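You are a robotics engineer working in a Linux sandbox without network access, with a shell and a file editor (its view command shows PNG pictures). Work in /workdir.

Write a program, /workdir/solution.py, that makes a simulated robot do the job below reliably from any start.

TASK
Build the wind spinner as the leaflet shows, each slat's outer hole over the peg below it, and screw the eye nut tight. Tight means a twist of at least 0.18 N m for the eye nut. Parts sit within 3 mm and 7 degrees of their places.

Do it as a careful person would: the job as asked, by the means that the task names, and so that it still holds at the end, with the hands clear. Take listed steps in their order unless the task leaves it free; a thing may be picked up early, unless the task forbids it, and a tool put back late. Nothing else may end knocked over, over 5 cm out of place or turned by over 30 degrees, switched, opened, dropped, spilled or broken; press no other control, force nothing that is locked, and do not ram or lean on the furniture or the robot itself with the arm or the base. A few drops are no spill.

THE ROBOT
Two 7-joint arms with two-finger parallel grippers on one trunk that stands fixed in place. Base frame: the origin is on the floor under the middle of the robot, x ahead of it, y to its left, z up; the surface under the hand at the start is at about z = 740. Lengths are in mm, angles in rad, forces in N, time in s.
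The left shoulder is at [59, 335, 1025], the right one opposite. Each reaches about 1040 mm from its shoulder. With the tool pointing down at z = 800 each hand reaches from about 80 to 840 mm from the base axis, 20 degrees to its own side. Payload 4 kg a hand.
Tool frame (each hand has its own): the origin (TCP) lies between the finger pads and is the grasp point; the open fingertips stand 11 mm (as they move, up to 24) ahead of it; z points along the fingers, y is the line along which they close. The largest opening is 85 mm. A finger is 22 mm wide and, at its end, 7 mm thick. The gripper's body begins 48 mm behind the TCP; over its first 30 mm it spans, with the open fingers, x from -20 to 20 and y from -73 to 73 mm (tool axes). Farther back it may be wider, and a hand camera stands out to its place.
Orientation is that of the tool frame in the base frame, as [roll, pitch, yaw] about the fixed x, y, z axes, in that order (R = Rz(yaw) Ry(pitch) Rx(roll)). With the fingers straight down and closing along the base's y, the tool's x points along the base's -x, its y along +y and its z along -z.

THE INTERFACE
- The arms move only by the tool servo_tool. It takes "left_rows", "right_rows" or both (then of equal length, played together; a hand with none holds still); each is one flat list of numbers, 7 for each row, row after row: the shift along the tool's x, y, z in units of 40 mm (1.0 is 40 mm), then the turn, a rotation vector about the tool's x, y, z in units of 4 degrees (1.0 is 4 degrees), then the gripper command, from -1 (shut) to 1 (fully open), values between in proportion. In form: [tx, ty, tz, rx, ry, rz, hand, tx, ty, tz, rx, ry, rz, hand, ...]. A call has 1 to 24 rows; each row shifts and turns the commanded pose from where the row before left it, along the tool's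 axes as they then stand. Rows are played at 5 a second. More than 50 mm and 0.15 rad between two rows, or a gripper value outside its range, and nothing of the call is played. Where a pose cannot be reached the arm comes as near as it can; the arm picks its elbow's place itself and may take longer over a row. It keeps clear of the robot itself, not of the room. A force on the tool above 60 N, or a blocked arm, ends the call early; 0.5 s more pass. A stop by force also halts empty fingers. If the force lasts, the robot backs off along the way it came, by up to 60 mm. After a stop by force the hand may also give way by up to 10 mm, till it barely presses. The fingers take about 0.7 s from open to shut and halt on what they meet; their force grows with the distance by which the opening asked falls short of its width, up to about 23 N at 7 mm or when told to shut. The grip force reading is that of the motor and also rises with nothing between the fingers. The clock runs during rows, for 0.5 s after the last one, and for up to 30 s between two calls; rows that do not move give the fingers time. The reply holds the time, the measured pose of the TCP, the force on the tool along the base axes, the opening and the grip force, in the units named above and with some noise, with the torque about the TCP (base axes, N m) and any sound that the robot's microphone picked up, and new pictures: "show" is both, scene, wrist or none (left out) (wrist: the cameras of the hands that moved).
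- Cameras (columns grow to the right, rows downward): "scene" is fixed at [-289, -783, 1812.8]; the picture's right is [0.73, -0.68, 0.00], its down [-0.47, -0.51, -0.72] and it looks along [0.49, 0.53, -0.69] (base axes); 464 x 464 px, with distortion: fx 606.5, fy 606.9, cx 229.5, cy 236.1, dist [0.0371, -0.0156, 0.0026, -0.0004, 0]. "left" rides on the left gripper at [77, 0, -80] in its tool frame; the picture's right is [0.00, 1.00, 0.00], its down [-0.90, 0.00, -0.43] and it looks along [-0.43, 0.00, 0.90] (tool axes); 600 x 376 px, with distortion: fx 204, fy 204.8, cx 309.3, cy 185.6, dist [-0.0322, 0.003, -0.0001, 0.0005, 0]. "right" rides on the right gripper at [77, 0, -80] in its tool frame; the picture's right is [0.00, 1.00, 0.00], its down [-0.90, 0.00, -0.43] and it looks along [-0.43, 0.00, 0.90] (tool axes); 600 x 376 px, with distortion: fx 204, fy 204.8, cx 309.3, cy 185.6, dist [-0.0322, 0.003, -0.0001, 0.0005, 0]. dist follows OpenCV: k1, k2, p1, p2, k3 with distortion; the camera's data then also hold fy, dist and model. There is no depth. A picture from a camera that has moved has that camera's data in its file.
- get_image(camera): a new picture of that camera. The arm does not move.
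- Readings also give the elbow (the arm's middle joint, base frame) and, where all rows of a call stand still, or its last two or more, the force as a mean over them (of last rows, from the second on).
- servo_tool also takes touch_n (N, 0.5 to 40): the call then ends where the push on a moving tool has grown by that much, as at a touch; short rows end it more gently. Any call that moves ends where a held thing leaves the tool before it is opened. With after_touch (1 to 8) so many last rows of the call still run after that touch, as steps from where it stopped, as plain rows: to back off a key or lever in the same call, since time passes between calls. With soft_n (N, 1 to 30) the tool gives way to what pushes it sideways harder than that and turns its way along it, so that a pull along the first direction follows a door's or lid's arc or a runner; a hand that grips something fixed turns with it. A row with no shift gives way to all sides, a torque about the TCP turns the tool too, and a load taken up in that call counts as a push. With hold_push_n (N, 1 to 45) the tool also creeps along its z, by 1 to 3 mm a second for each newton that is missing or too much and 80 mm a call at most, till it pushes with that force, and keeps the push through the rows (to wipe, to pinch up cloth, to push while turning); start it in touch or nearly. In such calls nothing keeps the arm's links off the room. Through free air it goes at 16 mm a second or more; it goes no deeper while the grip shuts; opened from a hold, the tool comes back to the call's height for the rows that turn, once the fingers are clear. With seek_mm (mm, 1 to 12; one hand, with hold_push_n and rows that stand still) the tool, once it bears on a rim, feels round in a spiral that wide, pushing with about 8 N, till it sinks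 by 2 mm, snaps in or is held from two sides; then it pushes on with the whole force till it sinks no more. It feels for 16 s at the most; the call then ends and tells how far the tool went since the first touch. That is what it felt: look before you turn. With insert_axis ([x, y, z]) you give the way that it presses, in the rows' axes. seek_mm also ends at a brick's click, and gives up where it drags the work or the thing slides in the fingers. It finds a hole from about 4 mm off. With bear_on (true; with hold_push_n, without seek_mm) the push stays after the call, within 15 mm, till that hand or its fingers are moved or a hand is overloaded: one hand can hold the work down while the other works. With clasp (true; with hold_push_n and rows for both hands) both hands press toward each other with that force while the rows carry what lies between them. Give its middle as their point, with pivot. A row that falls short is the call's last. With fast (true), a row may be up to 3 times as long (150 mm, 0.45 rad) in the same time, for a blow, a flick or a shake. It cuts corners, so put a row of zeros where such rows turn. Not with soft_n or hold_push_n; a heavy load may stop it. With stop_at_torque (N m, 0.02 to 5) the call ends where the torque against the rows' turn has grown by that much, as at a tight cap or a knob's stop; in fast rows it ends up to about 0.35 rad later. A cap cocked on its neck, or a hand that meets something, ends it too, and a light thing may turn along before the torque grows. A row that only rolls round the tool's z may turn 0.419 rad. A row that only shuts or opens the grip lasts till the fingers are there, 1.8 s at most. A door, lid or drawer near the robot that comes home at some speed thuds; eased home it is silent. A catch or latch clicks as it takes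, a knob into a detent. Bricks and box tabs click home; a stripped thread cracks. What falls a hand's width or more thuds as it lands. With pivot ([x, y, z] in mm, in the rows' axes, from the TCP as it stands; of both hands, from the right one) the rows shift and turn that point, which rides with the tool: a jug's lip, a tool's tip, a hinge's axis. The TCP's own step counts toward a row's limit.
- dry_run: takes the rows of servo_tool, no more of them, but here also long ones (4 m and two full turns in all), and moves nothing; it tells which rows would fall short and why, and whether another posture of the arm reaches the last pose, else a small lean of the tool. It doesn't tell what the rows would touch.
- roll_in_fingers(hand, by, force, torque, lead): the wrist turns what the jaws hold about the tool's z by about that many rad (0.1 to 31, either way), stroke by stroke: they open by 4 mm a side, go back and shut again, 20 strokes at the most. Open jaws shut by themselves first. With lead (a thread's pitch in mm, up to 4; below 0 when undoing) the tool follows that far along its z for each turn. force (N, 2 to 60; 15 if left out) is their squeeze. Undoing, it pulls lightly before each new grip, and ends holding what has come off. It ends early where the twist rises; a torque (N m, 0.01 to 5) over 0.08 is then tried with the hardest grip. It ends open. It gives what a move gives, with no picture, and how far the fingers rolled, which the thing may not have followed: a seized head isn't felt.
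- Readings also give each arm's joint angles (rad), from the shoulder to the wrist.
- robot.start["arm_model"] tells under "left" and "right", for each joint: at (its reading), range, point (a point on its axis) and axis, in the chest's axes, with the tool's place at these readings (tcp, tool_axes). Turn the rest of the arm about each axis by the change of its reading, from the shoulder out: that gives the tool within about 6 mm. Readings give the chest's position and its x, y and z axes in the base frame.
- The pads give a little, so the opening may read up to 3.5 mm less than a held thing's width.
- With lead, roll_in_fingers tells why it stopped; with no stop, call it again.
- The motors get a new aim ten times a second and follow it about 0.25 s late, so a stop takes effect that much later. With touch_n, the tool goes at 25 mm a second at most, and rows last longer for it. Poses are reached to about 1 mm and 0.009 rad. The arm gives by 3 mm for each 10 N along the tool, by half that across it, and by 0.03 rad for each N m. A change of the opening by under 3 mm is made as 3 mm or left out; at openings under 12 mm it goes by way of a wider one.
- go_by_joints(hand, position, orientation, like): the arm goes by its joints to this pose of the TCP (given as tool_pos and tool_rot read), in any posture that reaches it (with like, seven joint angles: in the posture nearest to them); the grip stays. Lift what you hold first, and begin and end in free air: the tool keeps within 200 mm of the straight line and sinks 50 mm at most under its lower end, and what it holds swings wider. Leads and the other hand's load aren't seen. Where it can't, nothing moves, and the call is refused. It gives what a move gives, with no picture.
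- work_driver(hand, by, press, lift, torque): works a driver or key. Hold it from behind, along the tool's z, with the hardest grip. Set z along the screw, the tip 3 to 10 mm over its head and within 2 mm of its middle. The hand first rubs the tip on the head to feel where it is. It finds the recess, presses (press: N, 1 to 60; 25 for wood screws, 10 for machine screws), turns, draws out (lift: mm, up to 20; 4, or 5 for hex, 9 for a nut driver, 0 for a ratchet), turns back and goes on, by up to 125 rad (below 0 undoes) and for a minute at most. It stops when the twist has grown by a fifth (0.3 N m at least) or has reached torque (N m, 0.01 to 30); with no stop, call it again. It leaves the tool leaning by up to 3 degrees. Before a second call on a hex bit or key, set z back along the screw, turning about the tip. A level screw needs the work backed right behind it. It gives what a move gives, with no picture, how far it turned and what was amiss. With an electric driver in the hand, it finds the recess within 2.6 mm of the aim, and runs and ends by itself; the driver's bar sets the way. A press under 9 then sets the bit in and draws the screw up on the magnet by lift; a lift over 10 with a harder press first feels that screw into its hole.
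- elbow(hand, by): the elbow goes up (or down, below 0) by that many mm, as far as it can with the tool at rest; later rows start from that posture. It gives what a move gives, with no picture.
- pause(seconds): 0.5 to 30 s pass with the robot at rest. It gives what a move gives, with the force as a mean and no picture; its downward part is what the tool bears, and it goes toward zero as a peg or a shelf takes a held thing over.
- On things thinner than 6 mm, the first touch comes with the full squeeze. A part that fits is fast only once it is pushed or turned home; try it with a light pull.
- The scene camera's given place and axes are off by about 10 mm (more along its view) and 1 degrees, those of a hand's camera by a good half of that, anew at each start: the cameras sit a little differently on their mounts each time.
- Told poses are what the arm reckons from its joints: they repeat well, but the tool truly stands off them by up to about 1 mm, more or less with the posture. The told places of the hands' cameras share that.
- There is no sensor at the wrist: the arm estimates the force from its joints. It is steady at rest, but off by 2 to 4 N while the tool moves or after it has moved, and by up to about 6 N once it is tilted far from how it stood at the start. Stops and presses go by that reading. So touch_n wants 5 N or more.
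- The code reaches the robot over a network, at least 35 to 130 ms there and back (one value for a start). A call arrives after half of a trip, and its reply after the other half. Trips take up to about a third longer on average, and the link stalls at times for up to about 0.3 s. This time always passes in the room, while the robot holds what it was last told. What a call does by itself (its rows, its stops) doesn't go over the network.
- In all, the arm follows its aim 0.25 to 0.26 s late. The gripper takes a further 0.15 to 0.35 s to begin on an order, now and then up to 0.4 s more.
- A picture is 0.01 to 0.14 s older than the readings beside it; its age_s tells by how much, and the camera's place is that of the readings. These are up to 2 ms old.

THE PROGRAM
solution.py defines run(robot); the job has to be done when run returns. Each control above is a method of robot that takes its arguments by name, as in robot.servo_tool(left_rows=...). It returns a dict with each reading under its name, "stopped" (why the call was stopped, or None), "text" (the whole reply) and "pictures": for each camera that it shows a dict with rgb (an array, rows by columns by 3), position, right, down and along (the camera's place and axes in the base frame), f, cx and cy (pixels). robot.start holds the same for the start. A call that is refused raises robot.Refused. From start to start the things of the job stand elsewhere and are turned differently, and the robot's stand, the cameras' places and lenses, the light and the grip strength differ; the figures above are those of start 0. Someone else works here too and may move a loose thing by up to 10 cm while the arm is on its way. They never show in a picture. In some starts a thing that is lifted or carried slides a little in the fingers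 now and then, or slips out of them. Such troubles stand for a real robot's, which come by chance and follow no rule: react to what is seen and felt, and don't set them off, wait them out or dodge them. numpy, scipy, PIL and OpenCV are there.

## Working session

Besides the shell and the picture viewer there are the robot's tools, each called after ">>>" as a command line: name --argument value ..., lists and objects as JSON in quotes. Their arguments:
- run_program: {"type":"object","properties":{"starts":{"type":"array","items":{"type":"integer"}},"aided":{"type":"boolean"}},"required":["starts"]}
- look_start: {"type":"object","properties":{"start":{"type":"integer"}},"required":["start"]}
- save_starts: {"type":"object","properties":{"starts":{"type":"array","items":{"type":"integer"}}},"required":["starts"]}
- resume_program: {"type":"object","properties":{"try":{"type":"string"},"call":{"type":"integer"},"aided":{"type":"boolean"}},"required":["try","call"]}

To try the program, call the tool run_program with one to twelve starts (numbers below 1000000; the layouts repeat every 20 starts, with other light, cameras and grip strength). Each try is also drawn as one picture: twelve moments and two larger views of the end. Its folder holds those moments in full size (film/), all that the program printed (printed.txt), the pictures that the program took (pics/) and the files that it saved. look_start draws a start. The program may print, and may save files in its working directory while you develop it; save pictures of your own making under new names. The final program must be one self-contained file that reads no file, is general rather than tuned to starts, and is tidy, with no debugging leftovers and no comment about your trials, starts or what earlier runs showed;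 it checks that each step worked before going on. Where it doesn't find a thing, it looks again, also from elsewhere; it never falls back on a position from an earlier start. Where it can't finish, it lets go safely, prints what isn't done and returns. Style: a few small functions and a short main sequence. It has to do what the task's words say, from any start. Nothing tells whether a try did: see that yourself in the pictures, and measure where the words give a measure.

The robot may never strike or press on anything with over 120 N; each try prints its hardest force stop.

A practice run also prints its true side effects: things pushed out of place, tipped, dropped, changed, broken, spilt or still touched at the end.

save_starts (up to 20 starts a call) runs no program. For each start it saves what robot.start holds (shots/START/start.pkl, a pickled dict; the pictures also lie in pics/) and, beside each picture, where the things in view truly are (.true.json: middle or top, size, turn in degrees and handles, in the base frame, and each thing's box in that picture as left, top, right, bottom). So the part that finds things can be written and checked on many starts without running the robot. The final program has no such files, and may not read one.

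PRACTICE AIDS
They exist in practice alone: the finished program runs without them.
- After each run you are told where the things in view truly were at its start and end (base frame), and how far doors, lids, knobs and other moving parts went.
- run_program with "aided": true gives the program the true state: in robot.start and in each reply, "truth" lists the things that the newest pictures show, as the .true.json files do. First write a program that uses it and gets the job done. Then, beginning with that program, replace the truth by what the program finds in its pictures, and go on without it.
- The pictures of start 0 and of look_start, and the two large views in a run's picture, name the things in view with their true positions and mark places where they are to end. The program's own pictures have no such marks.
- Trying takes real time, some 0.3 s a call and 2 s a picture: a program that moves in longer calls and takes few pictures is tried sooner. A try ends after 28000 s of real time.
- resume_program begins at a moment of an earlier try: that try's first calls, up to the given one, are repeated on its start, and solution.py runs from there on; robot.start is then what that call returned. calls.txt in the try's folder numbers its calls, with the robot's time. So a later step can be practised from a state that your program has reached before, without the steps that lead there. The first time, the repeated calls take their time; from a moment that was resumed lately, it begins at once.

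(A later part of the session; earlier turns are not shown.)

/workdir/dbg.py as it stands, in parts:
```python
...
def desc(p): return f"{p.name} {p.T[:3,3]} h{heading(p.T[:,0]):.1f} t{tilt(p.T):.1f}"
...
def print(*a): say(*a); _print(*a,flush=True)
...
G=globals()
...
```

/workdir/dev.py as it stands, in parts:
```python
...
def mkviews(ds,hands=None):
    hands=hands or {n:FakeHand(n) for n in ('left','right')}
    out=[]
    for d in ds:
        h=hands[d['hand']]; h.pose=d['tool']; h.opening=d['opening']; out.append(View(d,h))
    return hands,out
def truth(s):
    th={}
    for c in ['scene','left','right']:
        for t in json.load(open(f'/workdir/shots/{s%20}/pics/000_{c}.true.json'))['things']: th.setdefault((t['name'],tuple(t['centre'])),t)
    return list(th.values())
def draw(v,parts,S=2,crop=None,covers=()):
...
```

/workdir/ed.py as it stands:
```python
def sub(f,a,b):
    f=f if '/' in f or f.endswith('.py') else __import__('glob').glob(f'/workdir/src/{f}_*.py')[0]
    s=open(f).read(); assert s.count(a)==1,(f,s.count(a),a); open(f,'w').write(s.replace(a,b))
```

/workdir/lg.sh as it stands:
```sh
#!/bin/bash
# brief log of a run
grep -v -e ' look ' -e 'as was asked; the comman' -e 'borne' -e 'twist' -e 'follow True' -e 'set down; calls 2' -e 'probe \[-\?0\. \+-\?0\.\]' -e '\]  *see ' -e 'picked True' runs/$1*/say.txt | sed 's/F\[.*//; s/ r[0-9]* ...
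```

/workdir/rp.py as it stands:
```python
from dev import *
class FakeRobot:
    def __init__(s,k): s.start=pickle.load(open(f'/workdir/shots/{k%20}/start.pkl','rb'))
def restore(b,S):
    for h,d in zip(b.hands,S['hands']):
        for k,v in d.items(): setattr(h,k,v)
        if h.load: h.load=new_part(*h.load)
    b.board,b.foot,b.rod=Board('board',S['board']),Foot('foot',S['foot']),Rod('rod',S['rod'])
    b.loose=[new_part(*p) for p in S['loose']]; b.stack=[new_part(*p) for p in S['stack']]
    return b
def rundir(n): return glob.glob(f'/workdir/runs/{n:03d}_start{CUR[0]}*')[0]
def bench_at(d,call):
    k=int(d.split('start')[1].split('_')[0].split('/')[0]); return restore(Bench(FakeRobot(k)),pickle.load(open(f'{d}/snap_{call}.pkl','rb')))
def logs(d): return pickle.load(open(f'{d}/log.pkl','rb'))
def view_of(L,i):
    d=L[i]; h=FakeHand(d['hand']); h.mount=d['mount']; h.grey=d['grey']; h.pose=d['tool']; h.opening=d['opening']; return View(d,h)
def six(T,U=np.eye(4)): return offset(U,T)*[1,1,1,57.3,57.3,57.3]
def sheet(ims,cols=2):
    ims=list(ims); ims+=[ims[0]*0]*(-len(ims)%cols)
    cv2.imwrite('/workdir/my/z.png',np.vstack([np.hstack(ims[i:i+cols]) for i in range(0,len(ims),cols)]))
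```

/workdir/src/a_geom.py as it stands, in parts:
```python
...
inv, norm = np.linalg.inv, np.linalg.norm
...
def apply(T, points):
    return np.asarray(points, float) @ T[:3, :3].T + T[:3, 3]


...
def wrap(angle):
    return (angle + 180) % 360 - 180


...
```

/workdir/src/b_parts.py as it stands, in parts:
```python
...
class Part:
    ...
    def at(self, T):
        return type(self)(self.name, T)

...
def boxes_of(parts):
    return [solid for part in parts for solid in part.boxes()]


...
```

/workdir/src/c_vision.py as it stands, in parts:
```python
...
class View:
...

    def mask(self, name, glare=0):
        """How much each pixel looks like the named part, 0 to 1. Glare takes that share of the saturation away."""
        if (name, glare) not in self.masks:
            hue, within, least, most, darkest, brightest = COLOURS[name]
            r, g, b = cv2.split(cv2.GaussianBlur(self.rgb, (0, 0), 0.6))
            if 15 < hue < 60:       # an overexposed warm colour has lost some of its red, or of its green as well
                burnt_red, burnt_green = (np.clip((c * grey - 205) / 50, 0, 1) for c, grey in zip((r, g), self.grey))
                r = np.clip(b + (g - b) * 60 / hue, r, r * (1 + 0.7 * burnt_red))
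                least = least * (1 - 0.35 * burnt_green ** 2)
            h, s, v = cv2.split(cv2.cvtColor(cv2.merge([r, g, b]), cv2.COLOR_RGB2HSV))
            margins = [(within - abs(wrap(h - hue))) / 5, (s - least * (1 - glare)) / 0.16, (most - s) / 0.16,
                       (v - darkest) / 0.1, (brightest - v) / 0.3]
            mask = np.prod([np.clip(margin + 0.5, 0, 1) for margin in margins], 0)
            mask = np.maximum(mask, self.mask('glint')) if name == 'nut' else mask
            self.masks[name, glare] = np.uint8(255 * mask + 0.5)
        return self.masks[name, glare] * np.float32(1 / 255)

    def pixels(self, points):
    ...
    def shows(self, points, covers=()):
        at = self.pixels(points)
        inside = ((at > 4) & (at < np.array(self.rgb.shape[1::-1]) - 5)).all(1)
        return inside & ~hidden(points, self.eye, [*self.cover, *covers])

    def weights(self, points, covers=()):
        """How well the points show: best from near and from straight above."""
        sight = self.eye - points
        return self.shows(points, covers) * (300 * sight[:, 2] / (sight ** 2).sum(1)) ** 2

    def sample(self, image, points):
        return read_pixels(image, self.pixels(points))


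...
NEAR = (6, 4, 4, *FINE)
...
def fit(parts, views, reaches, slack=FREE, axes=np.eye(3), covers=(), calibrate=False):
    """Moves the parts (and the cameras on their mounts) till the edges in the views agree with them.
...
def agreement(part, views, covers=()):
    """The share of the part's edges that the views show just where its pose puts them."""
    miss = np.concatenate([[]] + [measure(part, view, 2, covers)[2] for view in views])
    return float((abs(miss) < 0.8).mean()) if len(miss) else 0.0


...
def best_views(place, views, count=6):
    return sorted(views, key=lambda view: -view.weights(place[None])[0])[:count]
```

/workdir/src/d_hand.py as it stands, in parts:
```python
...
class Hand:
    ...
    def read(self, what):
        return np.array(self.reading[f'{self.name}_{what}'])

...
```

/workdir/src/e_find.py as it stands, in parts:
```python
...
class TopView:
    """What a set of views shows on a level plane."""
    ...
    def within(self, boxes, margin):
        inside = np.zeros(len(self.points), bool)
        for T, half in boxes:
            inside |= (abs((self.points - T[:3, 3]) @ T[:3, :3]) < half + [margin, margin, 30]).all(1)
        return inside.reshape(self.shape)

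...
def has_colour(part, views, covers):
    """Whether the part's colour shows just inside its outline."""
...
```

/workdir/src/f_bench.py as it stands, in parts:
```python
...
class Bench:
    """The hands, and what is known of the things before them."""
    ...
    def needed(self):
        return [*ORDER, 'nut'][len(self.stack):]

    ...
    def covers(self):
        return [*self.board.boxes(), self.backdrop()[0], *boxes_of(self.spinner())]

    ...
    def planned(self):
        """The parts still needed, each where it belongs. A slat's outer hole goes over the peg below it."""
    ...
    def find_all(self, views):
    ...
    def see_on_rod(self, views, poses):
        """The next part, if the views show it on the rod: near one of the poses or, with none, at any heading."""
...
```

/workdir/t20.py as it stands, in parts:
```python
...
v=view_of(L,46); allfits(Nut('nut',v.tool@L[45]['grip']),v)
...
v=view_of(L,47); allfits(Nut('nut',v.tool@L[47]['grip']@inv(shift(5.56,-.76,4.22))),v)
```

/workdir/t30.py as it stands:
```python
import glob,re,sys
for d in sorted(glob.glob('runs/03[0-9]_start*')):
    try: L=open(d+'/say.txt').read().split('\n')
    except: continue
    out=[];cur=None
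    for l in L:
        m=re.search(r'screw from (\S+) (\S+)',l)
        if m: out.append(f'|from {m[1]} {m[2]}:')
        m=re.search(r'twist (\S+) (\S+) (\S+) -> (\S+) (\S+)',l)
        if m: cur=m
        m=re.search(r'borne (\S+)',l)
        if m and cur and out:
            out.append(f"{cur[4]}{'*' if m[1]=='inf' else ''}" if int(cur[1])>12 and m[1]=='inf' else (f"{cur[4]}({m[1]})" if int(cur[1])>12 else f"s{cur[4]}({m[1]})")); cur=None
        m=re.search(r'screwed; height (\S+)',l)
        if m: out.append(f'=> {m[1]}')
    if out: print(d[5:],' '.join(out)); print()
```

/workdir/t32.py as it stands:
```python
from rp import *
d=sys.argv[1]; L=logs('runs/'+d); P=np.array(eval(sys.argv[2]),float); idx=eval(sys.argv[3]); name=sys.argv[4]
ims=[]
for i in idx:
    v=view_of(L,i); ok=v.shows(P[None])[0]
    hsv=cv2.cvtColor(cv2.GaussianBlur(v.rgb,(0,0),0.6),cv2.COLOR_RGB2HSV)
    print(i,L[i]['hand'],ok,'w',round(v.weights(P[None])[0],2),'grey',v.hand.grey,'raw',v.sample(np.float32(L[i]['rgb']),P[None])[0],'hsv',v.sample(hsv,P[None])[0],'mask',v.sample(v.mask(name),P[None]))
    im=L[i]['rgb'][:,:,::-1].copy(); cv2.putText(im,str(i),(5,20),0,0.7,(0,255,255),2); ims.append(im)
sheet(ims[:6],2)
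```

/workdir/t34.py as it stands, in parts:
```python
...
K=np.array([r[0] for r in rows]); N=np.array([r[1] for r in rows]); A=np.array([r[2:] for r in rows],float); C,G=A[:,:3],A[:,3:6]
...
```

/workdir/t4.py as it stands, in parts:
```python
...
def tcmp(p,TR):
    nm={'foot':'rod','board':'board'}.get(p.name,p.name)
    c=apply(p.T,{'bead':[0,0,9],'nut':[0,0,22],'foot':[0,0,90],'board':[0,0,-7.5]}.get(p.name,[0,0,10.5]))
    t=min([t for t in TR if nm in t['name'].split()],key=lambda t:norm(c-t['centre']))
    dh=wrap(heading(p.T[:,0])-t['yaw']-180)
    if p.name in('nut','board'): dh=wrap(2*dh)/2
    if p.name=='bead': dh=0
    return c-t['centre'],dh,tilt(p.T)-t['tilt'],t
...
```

View /workdir/my/z.png

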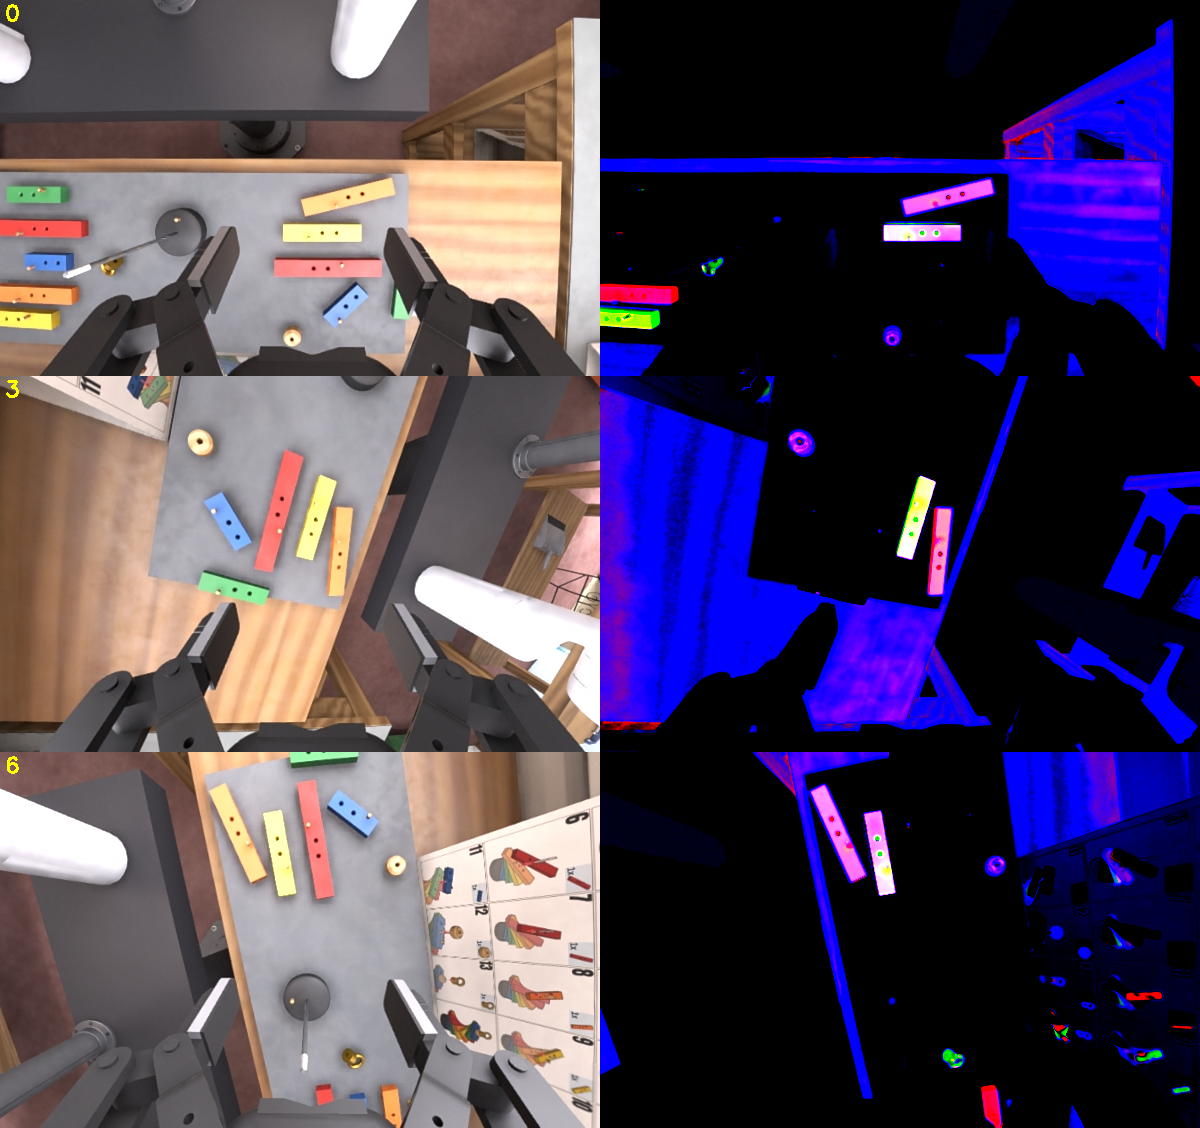

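```bash
cd /workdir && python - <<'E'
from ed import sub
sub('c',"""                r = np.clip(b + (g - b) * 60 / hue, r, r * (1 + 0.7 * burnt_red))
""","""                lost = np.maximum(BRIGHTEST_RED - r, 0) * burnt_red * (1 - 0.6 * burnt_green)
                r = np.clip(b + (g - b) * 60 / hue, r, r + lost)
""")
sub('b',"""'foot': (0, 200, -1, 0.28, -1, 0.78)}
""","""'foot': (0, 200, -1, 0.28, -1, 0.78)}
BRIGHTEST_RED = 2.4     # of the warm colours, on the same scale
""")
E
cat > t37.py <<'E'
from dev import *
from t34 import K,N,C,G
class One(View):
    def __init__(s,c,g): s.grey=np.float32(g); s.rgb=np.float32(np.tile(c/g,(3,3,1))); s.masks={}
names=['red','orange','yellow','green','blue','bead','nut']
ok=np.isfinite(G).all(1); K,N,C,G=K[ok],N[ok],C[ok],G[ok]
M=np.array([[v.mask(n)[1,1] for n in names] for v in map(One,C,G)])
for title,sel in (('all',K>=0),('bright',np.isin(K,[87,229,116,232,79,250]))):
    print(title,'(share >0.5 / mean)   ',*names)
    for n in names+['wood','board']:
        s=(N==n)&sel; print(f'{n:7s}{s.sum():5d}',*[f'{(M[s,j]>0.5).mean():.2f}/{M[s,j].mean():.2f}' for j in range(len(names))])
for j,n in enumerate(names[:6]):
    for i in np.nonzero((N==n)&(M[:,j]<0.5))[0]: print(n,K[i],C[i].round(),G[i].round(),M[i,j].round(2))
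E
python t37.py
```

```text
all (share >0.5 / mean)    red orange yellow green blue bead nut
red      774 1.00/1.00 0.00/0.00 0.00/0.00 0.00/0.00 0.00/0.00 0.00/0.00 0.00/0.00
orange   690 0.00/0.00 0.99/0.99 0.00/0.00 0.00/0.00 0.00/0.00 0.04/0.05 0.01/0.01
yellow   664 0.00/0.00 0.00/0.00 1.00/1.00 0.00/0.00 0.00/0.00 0.01/0.01 1.00/1.00
green    643 0.00/0.00 0.00/0.00 0.00/0.00 1.00/1.00 0.00/0.00 0.00/0.00 0.00/0.00
blue     619 0.00/0.00 0.00/0.00 0.00/0.00 0.00/0.00 1.00/1.00 0.00/0.00 0.00/0.00
bead     428 0.00/0.00 0.00/0.00 0.00/0.00 0.00/0.00 0.00/0.00 1.00/1.00 0.00/0.07
nut      508 0.00/0.00 0.00/0.00 0.75/0.69 0.00/0.00 0.00/0.00 0.18/0.24 0.97/0.93
wood     781 0.00/0.00 0.00/0.00 0.00/0.00 0.00/0.00 0.00/0.00 1.00/0.99 0.00/0.00
board   3169 0.00/0.00 0.00/0.00 0.00/0.00 0.00/0.00 0.00/0.00 0.00/0.00 0.00/0.00
bright (share >0.5 / mean)    red orange yellow green blue bead nut
red       47 1.00/0.99 0.00/0.00 0.00/0.00 0.00/0.00 0.00/0.00 0.00/0.00 0.00/0.00
orange    46 0.00/0.00 0.93/0.87 0.04/0.06 0.00/0.00 0.00/0.00 0.48/0.48 0.17/0.16
yellow    30 0.00/0.00 0.00/0.01 1.00/0.98 0.00/0.00 0.00/0.00 0.17/0.20 1.00/1.00
green     34 0.00/0.00 0.00/0.00 0.00/0.00 1.00/0.97 0.00/0.00 0.00/0.00 0.00/0.00
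blue      41 0.00/0.00 0.00/0.00 0.00/0.00 0.00/0.00 1.00/1.00 0.00/0.00 0.00/0.00
bead      17 0.00/0.00 0.00/0.04 0.00/0.02 0.00/0.00 0.00/0.00 1.00/1.00 0.06/0.07
nut       34 0.00/0.00 0.03/0.03 0.76/0.69 0.00/0.00 0.00/0.00 0.12/0.19 0.88/0.86
wood      40 0.00/0.00 0.00/0.02 0.00/0.00 0.00/0.00 0.00/0.00 1.00/1.00 0.03/0.02
board    190 0.00/0.00 0.00/0.00 0.00/0.00 0.00/0.00 0.00/0.00 0.00/0.00 0.00/0.00
orange 239 [232. 157. 112.] [119. 126. 130.] 0.43
orange 256 [165. 106.  72.] [84. 87. 85.] 0.49
orange 116 [226. 145. 103.] [123. 117. 117.] 0.25
orange 116 [237. 154. 110.] [134. 129. 129.] 0.28
orange 79 [234. 176. 114.] [115. 118. 117.] 0.49
```

```bash
cd /workdir && cat > t38.py <<'E'
# replays the first survey of runs
from rp import *
from t4 import tcmp
def first_survey(d):
    k=int(d.split('start')[1].split('/')[0].split('_')[0]); L=logs(d)[:14]
    hands,V=mkviews(L); TR=truth(k)
    b=Bench(FakeRobot(k)); b.hands=list(hands.values()); t=time.time(); ok=b.find_all(V)
    clear=[p for p in b.loose if sum(v.weights(p.T[None,:3,3]) for v in V)>1]
    print(d,ok,'t',round(time.time()-t),'n',len(b.loose),len(clear),'z',b.board and round(b.board.T[2,3],1),'scores',*[f'{p.name[:2]}{p.score:.2f}' for p in b.loose if p.score<0.75],flush=True)
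    for p in [b.board,b.foot]+b.loose if ok else ():
        dd,dh,dt,tt=tcmp(p,TR); ag=agreement(p,best_views(p.T[:3,3],V),b.covers() if p in b.loose else ())
        if norm(dd)>3 or abs(dh)>3 or abs(dt)>4 or ag<0.55: print('   ',p.name,dd,round(dh,1),round(dt,1),'tilt',tt['tilt'],'ag',round(ag,2))
    return b,V
if __name__=='__main__':
    for d in sys.argv[1:]: first_survey(d if d.startswith('runs') else 'runs/'+d)
E
cat > t39.py <<'E'
from rp import *
d='runs/038_start116'; L=logs(d)
def check(call,idx,poses=True):
    b=bench_at(d,call); V=[view_of(L,i) for i in idx]; seat=b.planned()[0]; covers=b.covers()
    p=seat.at(seat.T); near=best_views(p.T[:3,3],V); fit([p],near,NEAR,(2,2,5,2,2,10),covers=covers)
    print(call,seat.name,six(inv(seat.T)@p.T),'ag',round(agreement(p,near,covers),2),[round(agreement(p,[v],covers),2) for v in near],'col',has_colour(p,V,covers),'see',bool(b.see_on_rod(V,[seat.T] if poses else [])))
    return [cv2.resize(draw(v,[p],3,crop=(lambda c:(c[0]-60,c[1]-45,c[0]+60,c[1]+45))(np.clip(v.pixels(p.T[:3,3]).astype(int),(60,45),(540,331))),covers=covers),(360,270)) for v in near]
ims=check(370,[116])+check(563,[164])+check(563,range(165,179),False)
sheet(ims,4)
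E
(python t38.py 038_start87 > my/o1.txt & python t38.py 038_start116 > my/o2.txt; wait); cat my/o1.txt my/o2.txt; python t39.py
```

```text
runs/038_start87 True t 38 n 12 12 z 754.6 scores nu0.63
runs/038_start116 True t 35 n 12 10 z 754.1 scores nu0.75
370 orange [ 0.53 -0.05 -0.16 -0.18  0.19 -0.1 ] ag 1.0 [1.0] col True see True
563 bead [-0.   -0.45 -1.2  -0.39 -0.39  0.  ] ag 0.83 [0.83] col True see True
563 bead [-0.58 -0.54 -0.34 -0.7  -0.83 -0.02] ag 0.91 [0.95, 0.97, 0.76, 0.93, 1.0, 0.82] col True see True
```

View /workdir/my/z.png

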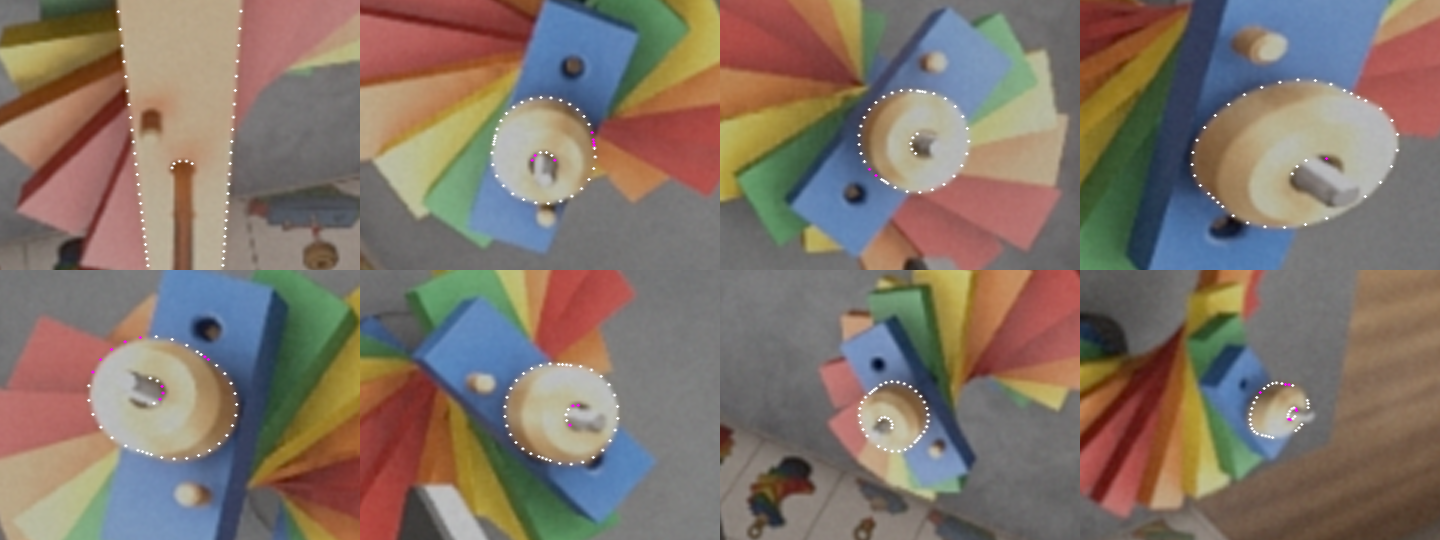

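```bash
cd /workdir && cat > t40.py <<'E'
# has_colour margins at each look after setting a part down
from rp import *
import re
def colour(part, views, covers):
    seen = []
    for view in best_views(part.T[:3, 3], views):
        edges = part.edges(apply(inv(part.T), view.eye))
        points = apply(part.T, (edges[:, :3] - 2 * edges[:, 6:9])[edges[:, 9] > 0])
        seen += [*view.sample(view.mask(part.name, glare=0.35), points)[view.shows(points, covers)]]
    return np.mean(seen) if seen else 0
for d in sorted(glob.glob('runs/03[478]_*/log.pkl')):
    d=d[:-8]; L=logs(d); out=[]
    snaps=sorted(int(f.split('_')[-1][:-4]) for f in glob.glob(d+'/snap_*.pkl'))
    for i in range(2,len(L)):
        if L[i-1]['load'] and L[i-2]['load'] and not L[i]['load'] and L[i]['call']-L[i-1]['call']<25 and L[i-1]['call']-L[i-2]['call']<4:
            b=bench_at(d,max(s for s in snaps if s<L[i]['call']))
            if not b.needed(): continue
            seat=b.planned()[0]
            if seat.name!=L[i-1]['load'] or seat.name=='nut': continue
            v=view_of(L,i); p=seat.at(seat.T); fit([p],[v],NEAR,(2,2,5,2,2,10),covers=b.covers())
            a,c=agreement(p,[v],b.covers()),colour(p,[v],b.covers())
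            if a<0.7 or c<0.75: out.append(f'{p.name}@{i} ag{a:.2f} col{c:.2f}')
    print(d[5:],*out,flush=True)
E
python t40.py; python - <<'E'
exec(open('/workdir/t32.py').read().split('d=sys')[0])
L=logs('/workdir/runs/038_start116'); print(L[116]['rgb'][60:130:15,300],L[116]['grey'])
E
```

```text
034_start44
034_start48
034_start49 bead@57 ag0.93 col0.72
034_start51 bead@110 ag0.86 col0.72
034_start54 bead@57 ag0.91 col0.64
034_start55
034_start63 bead@63 ag0.95 col0.71
034_start72
034_start73 bead@63 ag0.91 col0.53
034_start79 red@51 ag0.25 col0.60 bead@106 ag0.88 col0.60
037_start60 bead@62 ag0.90 col0.66
037_start61 bead@75 ag0.90 col0.68
038_start116 orange@116 ag1.00 col0.65 bead@164 ag0.83 col0.41
038_start77 bead@57 ag0.93 col0.53
038_start78 bead@78 ag0.86 col0.55
038_start82 bead@84 ag0.97 col0.72
038_start85 green@57 ag0.00 col0.00 bead@83 ag0.90 col0.74
038_start86 orange@44 ag0.00 col0.00
038_start87
038_start90 bead@79 ag0.93 col0.65
[[ 97  92  89]
 [ 78  75  72]
 [ 28  22  19]
 [147  67  26]
 [235 197 150]] [132.67 129.22 126.69]
```

```bash
cd /workdir && python - <<'E'
from ed import sub
sub('c','''    def mask(self, name, glare=0):
        """How much each pixel looks like the named part, 0 to 1. Glare takes that share of the saturation away."""
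        if (name, glare) not in self.masks:
''','''    def mask(self, name, leeway=0):
        """How much each pixel looks like the named part, 0 to 1. The leeway widens the limits by that share."""
        if (name, leeway) not in self.masks:
''')
sub('c','''            margins = [(within - abs(wrap(h - hue))) / 5, (s - least * (1 - glare)) / 0.16, (most - s) / 0.16,
                       (v - darkest) / 0.1, (brightest - v) / 0.3]
''','''            margins = [(within * (1 + leeway) - abs(wrap(h - hue))) / 5, (v - darkest) / 0.1, (brightest - v) / 0.3,
                       (s - least * (1 - leeway)) / 0.16, (most * (1 + leeway) - s) / 0.16]
''')
sub('c','self.masks[name, glare] = ','self.masks[name, leeway] = ')
sub('c','return self.masks[name, glare] *','return self.masks[name, leeway] *')
sub('e','glare=0.35','leeway=0.35')
sub('t40.py','glare=0.35','leeway=0.35')
E
python t40.py; cat > t41.py <<'E'
# phantom scores: search for parts that are not there (all but the wanted one are masked; the wanted one's place too)
from rp import *
for d,call,idx in (('038_start116',874,range(165,179)),('038_start116',874,range(180,194)),('038_start116',874,range(195,209))):
    d='runs/'+d; L=logs(d); b=bench_at(d,call); V=[view_of(L,i) for i in idx]
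    for h in (9,31):
        top=TopView(V,b.board.T[2,3]+h,b.covers()); top.allowed=~top.within(boxes_of(b.loose),5)
        for name in ('bead','nut','orange','yellow','red'):
            p={'bead': find_bead, 'nut': find_nut}.get(name, find_slat)(name, top)
            if p: print(h,desc(p),round(p.score,2),flush=True)
E
python t41.py
```

```text
034_start44
034_start48
034_start49
034_start51
034_start54 bead@57 ag0.91 col0.70
034_start55
034_start63
034_start72
034_start73 bead@63 ag0.91 col0.62
034_start79 red@51 ag0.25 col0.60 bead@106 ag0.88 col0.67
037_start60
037_start61
038_start116 orange@116 ag1.00 col0.65 bead@164 ag0.83 col0.46
038_start77 bead@57 ag0.93 col0.64
038_start78 bead@78 ag0.86 col0.63
038_start82 bead@84 ag0.97 col0.74
038_start85 green@57 ag0.00 col0.00
038_start86 orange@44 ag0.00 col0.00
038_start87
038_start90 bead@79 ag0.93 col0.72
9 bead    [308.71  17.4  763.92] head    90.7 tilt   89.5 0.52
31 nut     [673.91 -29.2  787.81] head   169.4 tilt  120.7 0.63
9 bead    [308.72  48.94 763.55] head    89.6 tilt   91.9 0.51
9 nut     [488.61 182.29 798.26] head   -71.2 tilt   11.6 0.46
31 nut     [674.29 -25.71 785.95] head   149.5 tilt  137.1 0.62
9 bead    [308.72  18.17 763.66] head    92.0 tilt   90.7 0.57
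31 nut     [486.46 184.94 813.04] head    64.5 tilt  148.1 0.62
31 orange  [ 794.93 -506.36  776.58] head    96.4 tilt   46.3 0.52
```

```bash
cd /workdir && python - <<'E'
from ed import sub
sub('e',"np.mean(seen) > 0.4","np.mean(seen) > 0.33")
sub('f','''        """Finds everything anew, and looks from further places while something is missing or seen only from afar."""''',
'''        """Finds everything anew, and looks from further places while something is missing or in doubt."""''')
sub('f','''            clear = [part for part in self.loose if sum(view.weights(part.T[None, :3, 3]) for view in views) > 1]
''','''            clear = [part for part in self.loose if sum(view.weights(part.T[None, :3, 3]) for view in views) > 1
                     and (part.score > 0.62 or part.name == 'nut')]
''')
E
A=$(cat <<'E'
038_start90 038_start87 038_start86 038_start85 038_start82 038_start78 038_start77 038_start116 037_start61 037_start60 034_start79 034_start73 034_start72 034_start63
E
); B="034_start55 034_start54 034_start51 034_start49 034_start48 034_start44 033_start76 033_start59 033_start53 033_start52 033_start47 033_start46 030_start50 030_start42"
(OMP_NUM_THREADS=1 timeout 575 python t38.py $A > my/o1.txt 2>&1 & OMP_NUM_THREADS=1 timeout 575 python t38.py $B > my/o2.txt 2>&1; wait); cat my/o1.txt my/o2.txt
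```

```text
runs/038_start90 True t 32 n 12 10 z 754.5 scores nu0.74
runs/038_start87 True t 42 n 12 12 z 754.6 scores nu0.63
runs/038_start86 True t 37 n 12 12 z 753.7 scores nu0.72
    nut [ 1.43  1.13 -0.48] -3.0 -3.6 tilt 107 ag 0.72
runs/038_start85 True t 37 n 12 12 z 754.4 scores
runs/038_start82 True t 36 n 12 12 z 754.4 scores nu0.75
runs/038_start78 True t 43 n 12 12 z 754.4 scores
runs/038_start77 True t 27 n 12 12 z 753.7 scores nu0.69
runs/038_start116 True t 33 n 12 10 z 754.1 scores nu0.75
runs/037_start61 True t 34 n 12 12 z 754.6 scores nu0.70
runs/037_start60 True t 37 n 12 12 z 754.5 scores nu0.69
runs/034_start79 True t 38 n 12 11 z 754.4 scores
runs/034_start73 True t 38 n 12 12 z 754.6 scores nu0.65
    nut [ 0.5  -0.59 -1.52] -5.1 -4.5 tilt 107 ag 0.65
runs/034_start72 True t 31 n 12 11 z 754.0 scores nu0.70
    blue [ 0.32  0.27 -5.1 ] -0.2 -0.1 tilt 15 ag 0.98
    nut [-0.49 -2.44 -2.11] -2.0 0.2 tilt 107 ag 0.7
runs/034_start63 True t 39 n 12 12 z 754.0 scores
    nut [-0.36  0.8  -2.28] 3.3 -0.9 tilt 133 ag 0.8
runs/034_start55 True t 36 n 12 12 z 754.0 scores
runs/034_start54 True t 35 n 12 12 z 754.3 scores nu0.68
runs/034_start51 True t 39 n 12 12 z 754.1 scores
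runs/034_start49 True t 37 n 12 12 z 754.0 scores
runs/034_start48 True t 38 n 12 12 z 754.0 scores nu0.62
    nut [-0.27  0.34 -2.  ] -4.7 -3.6 tilt 107 ag 0.62
runs/034_start44 True t 37 n 12 12 z 753.9 scores nu0.73
runs/033_start76 True t 34 n 12 10 z 754.1 scores nu0.72
runs/033_start59 True t 34 n 12 12 z 753.9 scores nu0.68
    nut [-0.03 -0.41 -0.77] -2.6 -4.2 tilt 107 ag 0.68
runs/033_start53 True t 39 n 12 12 z 754.0 scores nu0.64
runs/033_start52 True t 29 n 12 11 z 754.1 scores nu0.73
runs/033_start47 True t 30 n 12 12 z 753.6 scores nu0.64
runs/033_start46 True t 43 n 12 12 z 754.3 scores nu0.69
runs/030_start50 True t 32 n 12 10 z 753.6 scores nu0.67
    nut [ 0.01  1.88 -3.15] -3.1 -1.1 tilt 107 ag 0.67
runs/030_start42 True t 35 n 12 12 z 754.9 scores nu0.72
```

```bash
cd /workdir && for s in 82 85 78 86; do ./lg.sh 038_start$s 200 | grep -B4 -A3 -E "Trying|TEXT|force" | cut -c1-210; echo ------; done; ./lg.sh 038_start77 200 | grep -B2 -A2 force; python t30.py | grep 038; grep -h rss runs/038*/say.txt
```

```text
[40 129s]   lay down
[48 147s]   laid blue [ 487.77 -149.7   754.43] h0.1 t0.0
[48 147s] == step 0 blue
[48 147s]   pick blue [ 487.77 -149.7   754.43] h0.1 t0.0 right lean 35 w28 op44 r9.1
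[56 164s] Trying again: the fingers did not close on the blue part.
[89 252s]    inspect False NOT STACKED
[89 252s]    inspect False NOT STACKED
[89 252s] survey 12 of 12 foot [430.14 -28.95 754.43] h-37.8 t0.0 ['blue [456.43 391.11 757.11] h2.0 t156.2', 'red [614.67 378.32 753.04] h-86.1 t8.7', 'nut [564.58  82.75 769.18] h10.9 t104.6']
--
[507 1133s]   stopped: servo_tool stopped in row 8 (right hand): the torque grew by the amount asked; the commanded pose is now the measured one
[524 1165s]   stopped: servo_tool stopped in row 8 (right hand): the torque grew by the amount asked; the commanded pose is now the measured one
[547 1215s]   stopped: servo_tool stopped in row 13 (right hand): the torque grew by the amount asked; the commanded pose is now the measured one
[570 1266s]   stopped: servo_tool stopped in row 6 (right hand): the torque grew by the amount asked; the commanded pose is now the measured one
[581 1279s]   stopped: servo_tool stopped in row 6 (right hand): the force on the tool passed its limit at 60 N (the readings are from after the stop); the commanded pose is now the measured one
[592 1302s]   stopped: servo_tool stopped in row 18 (right hand): the torque grew by the amount asked; the commanded pose is now the measured one
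[615 1351s]   stopped: servo_tool stopped in row 14 (right hand): the torque grew by the amount asked; the commanded pose is now the measured one
[626 1369s]   stopped: servo_tool stopped in row 11 (right hand): the torque grew by the amount asked; the commanded pose is now the measured one
[644 1400s]   stopped: servo_tool stopped in row 6 (right hand): the force on the tool passed its limit at 60 N (the readings are from after the stop); the commanded pose is now the measured one
[650 1409s]   stopped: servo_tool stopped in row 7 (right hand): the torque grew by the amount asked; the commanded pose is now the measured one
[668 1433s]   stopped: servo_tool stopped in row 6 (right hand): the torque grew by the amount asked; the commanded pose is now the measured one
[673 1440s]   stopped: servo_tool stopped in row 6 (right hand): the torque grew by the amount asked; the commanded pose is now the measured one
------
[285 592s]   pick yellow [445.8  237.67 754.36] h-134.7 t0.0 left lean 0 w28 op44 r9.5
[303 634s]    set down; calls 3 height 1.6 l p[516.1 -79.5 892.8] 
[308 639s] == step 8 green
[308 639s]   pick green [544.38 202.8  754.37] h69.5 t0.0 left lean 0 w28 op44 r9.4
[321 676s] Trying again: the part has moved too far in the fingers.
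[322 677s]   lay down
[331 694s]   laid green [445.09 237.51 754.36] h-135.0 t0.0
[362 778s]    inspect False NOT STACKED
------
[186 422s]   pick red [ 376.27 -340.51  754.4 ] h90.1 t0.0 right lean 25 w28 op44 r9.7
[206 472s]    set down; calls 3 height -0.2 r p[427.6 -34.5 869.4] 
[211 478s] == step 6 orange
[211 478s]   pick orange [ 496.18 -350.24  754.4 ] h90.1 t0.0 right lean 25 w28 op44 r9.7
[220 494s] Trying again: the fingers did not close on the orange part.
[253 583s]    inspect False NOT STACKED
[253 583s]    inspect False NOT STACKED
[253 583s] survey 6 of 6 foot [417.03 -31.04 754.4 ] h-128.3 t0.0 ['nut [ 347.99 -230.76  767.57] h-101.8 t104.6']
------
[95 228s] REFUSED go_by_joints it found no way there; nothing moved
[107 255s]    set down; calls 3 height 0.9 r p[ 419.2 -116.8  829.8] 
[112 261s] == step 3 orange
[112 261s]   pick orange [ 547.46 -349.04  753.71] h90.1 t0.0 right lean 0 w28 op44 r9.7
[118 283s] Trying again: the fingers do not get round the orange part.
[151 372s]    inspect False NOT STACKED
[151 372s]    inspect False NOT STACKED
[151 372s] survey 9 of 9 foot [ 434.39 -114.5   753.71] h147.0 t0.0 ['green [649.54 293.82 752.19] h-4.7 t15.6', 'blue [572.05 349.79 738.71] h170.4 t0.0', 'nut [399.02 -38.19 768.73] h146.6 t103.5']
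[151 372s] == step 3 orange
[151 372s]   pick orange [ 527.09 -295.74  753.71] h92.6 t0.0 right lean 35 w28 op44 r7.7
[166 428s] Trying again: the part has moved too far in the fingers.
[168 430s]   lay down
[179 450s]   laid orange [ 568.25 -239.39  753.71] h90.1 t0.0
[209 529s]    inspect False NOT STACKED
------
[390 830s]   screw from 2.6 left
[452 996s]   stopped: servo_tool stopped in row 10 (left hand): the torque grew by the amount asked; the commanded pose is now the measured one
[469 1018s]   stopped: servo_tool stopped in row 6 (left hand): the force on the tool passed its limit at 60 N (the readings are from after the stop); the commanded pose is now the measured one
[487 1058s]   stopped: servo_tool stopped in row 9 (left hand): the torque grew by the amount asked; the commanded pose is now the measured one
[499 1073s]   stopped: servo_tool stopped in row 6 (left hand): the torque grew by the amount asked; the commanded pose is now the measured one
038_start116 |from 3.2 left: 118(0.08) 175(-0.23) 47* s12(-0.07) 111* s12(-0.07) 179(0.04) 180(-0.11) 26* s12(0.09) 146(0.02) 141* s12(-0.16) 41(0.09) 39* s12(0.04) 119(-0.2) 174(-0.03) 38* s12(-0.07) 135(0.2) 176(0.03) 15* s12(0.04) 35* s11(inf) s12(0.18) s12(0.05) 23* s12(0.12) s10(inf) s10(inf) => 0
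038_start77 |from 2.6 left: 180(-0.15) 37(-0.02) 163(-0.02) 178(-0.05) 180(0.04) 179(-0.05) 180(0.09) 180(-0.02) 180(0.03) 180(-0.02) 39* s12(0.15) s12(0.0) 4(0.03) 120(-0.03) 174(0.1) 36* s12(0.28) s2(inf) => 0
038_start78 |from 3.1 right: 115(0.17) 173(0.0) 178(0.16) 179(0.06) 178(0.08) 179(-0.02) 12* s12(0.16) s12(0.02) 145(0.18) 177(0.1) 142* s12(0.07) 40(-0.1) 120* s12(0.14) s12(0.02) 36(-0.15) 165(0.21) 114* s12(0.36) s11(inf) => 0
038_start82 |from 3.3 right: 151(0.05) 175(0.01) 24* s12(0.01) 146(0.05) 23* s12(-0.02) 145(0.1) 176(-0.03) 66* s12(0.03) 109(0.0) 172(0.02) 7* s12(-0.06) 1(0.04) 161(-0.01) 121* s12(0.01) 59(0.04) 168(-0.07) 81* s12(0.08) 50* s12(0.01) 39(0.01) 4(0.0) 21* s12(0.11) s12(0.19) s11(inf) s3(inf) => 0
038_start85 |from 5.1 right: 154(-0.01) 177(0.09) 178(-0.04) 179(0.07) 179(0.02) 179(0.05) 180(0.06) 180(-0.05) 180(0.03) 179(-0.01) 179(0.05) 71* s6(inf) s6(inf) => 0
038_start86 |from 5.1 right: 180(0.07) 67(-0.02) 168(-0.07) 180(-0.02) 180(-0.04) 180(0.17) 180(0.07) 180(0.01) 180(0.07) 180(0.02) 180(0.03) 167* s1(inf) s11(inf) => 0
038_start90 |from 5.1 left: 121(0.13) 175(-0.01) 180(0.03) 180(-0.01) 180(-0.01) 180(-0.01) 180(0.11) 180(0.14) 162* s12(0.11) s12(-0.02) 177(0.0) 180(0.16) 89* s12(0.23) s12(0.31) s12(0.22) s12(0.47) => 0
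[1089 2944s r4785]   screwed; height 0 rss 516
[501 1077s r3215]   screwed; height 0 rss 238
[600 1338s r4117]   screwed; height 0 rss 258
[675 1444s r4107]   screwed; height 0 rss 246
[549 1225s r3414]   screwed; height 0 rss 265
[590 1332s r3153]   screwed; height 0 rss 278
[530 1206s r3326]   screwed; height 0 rss 337
```

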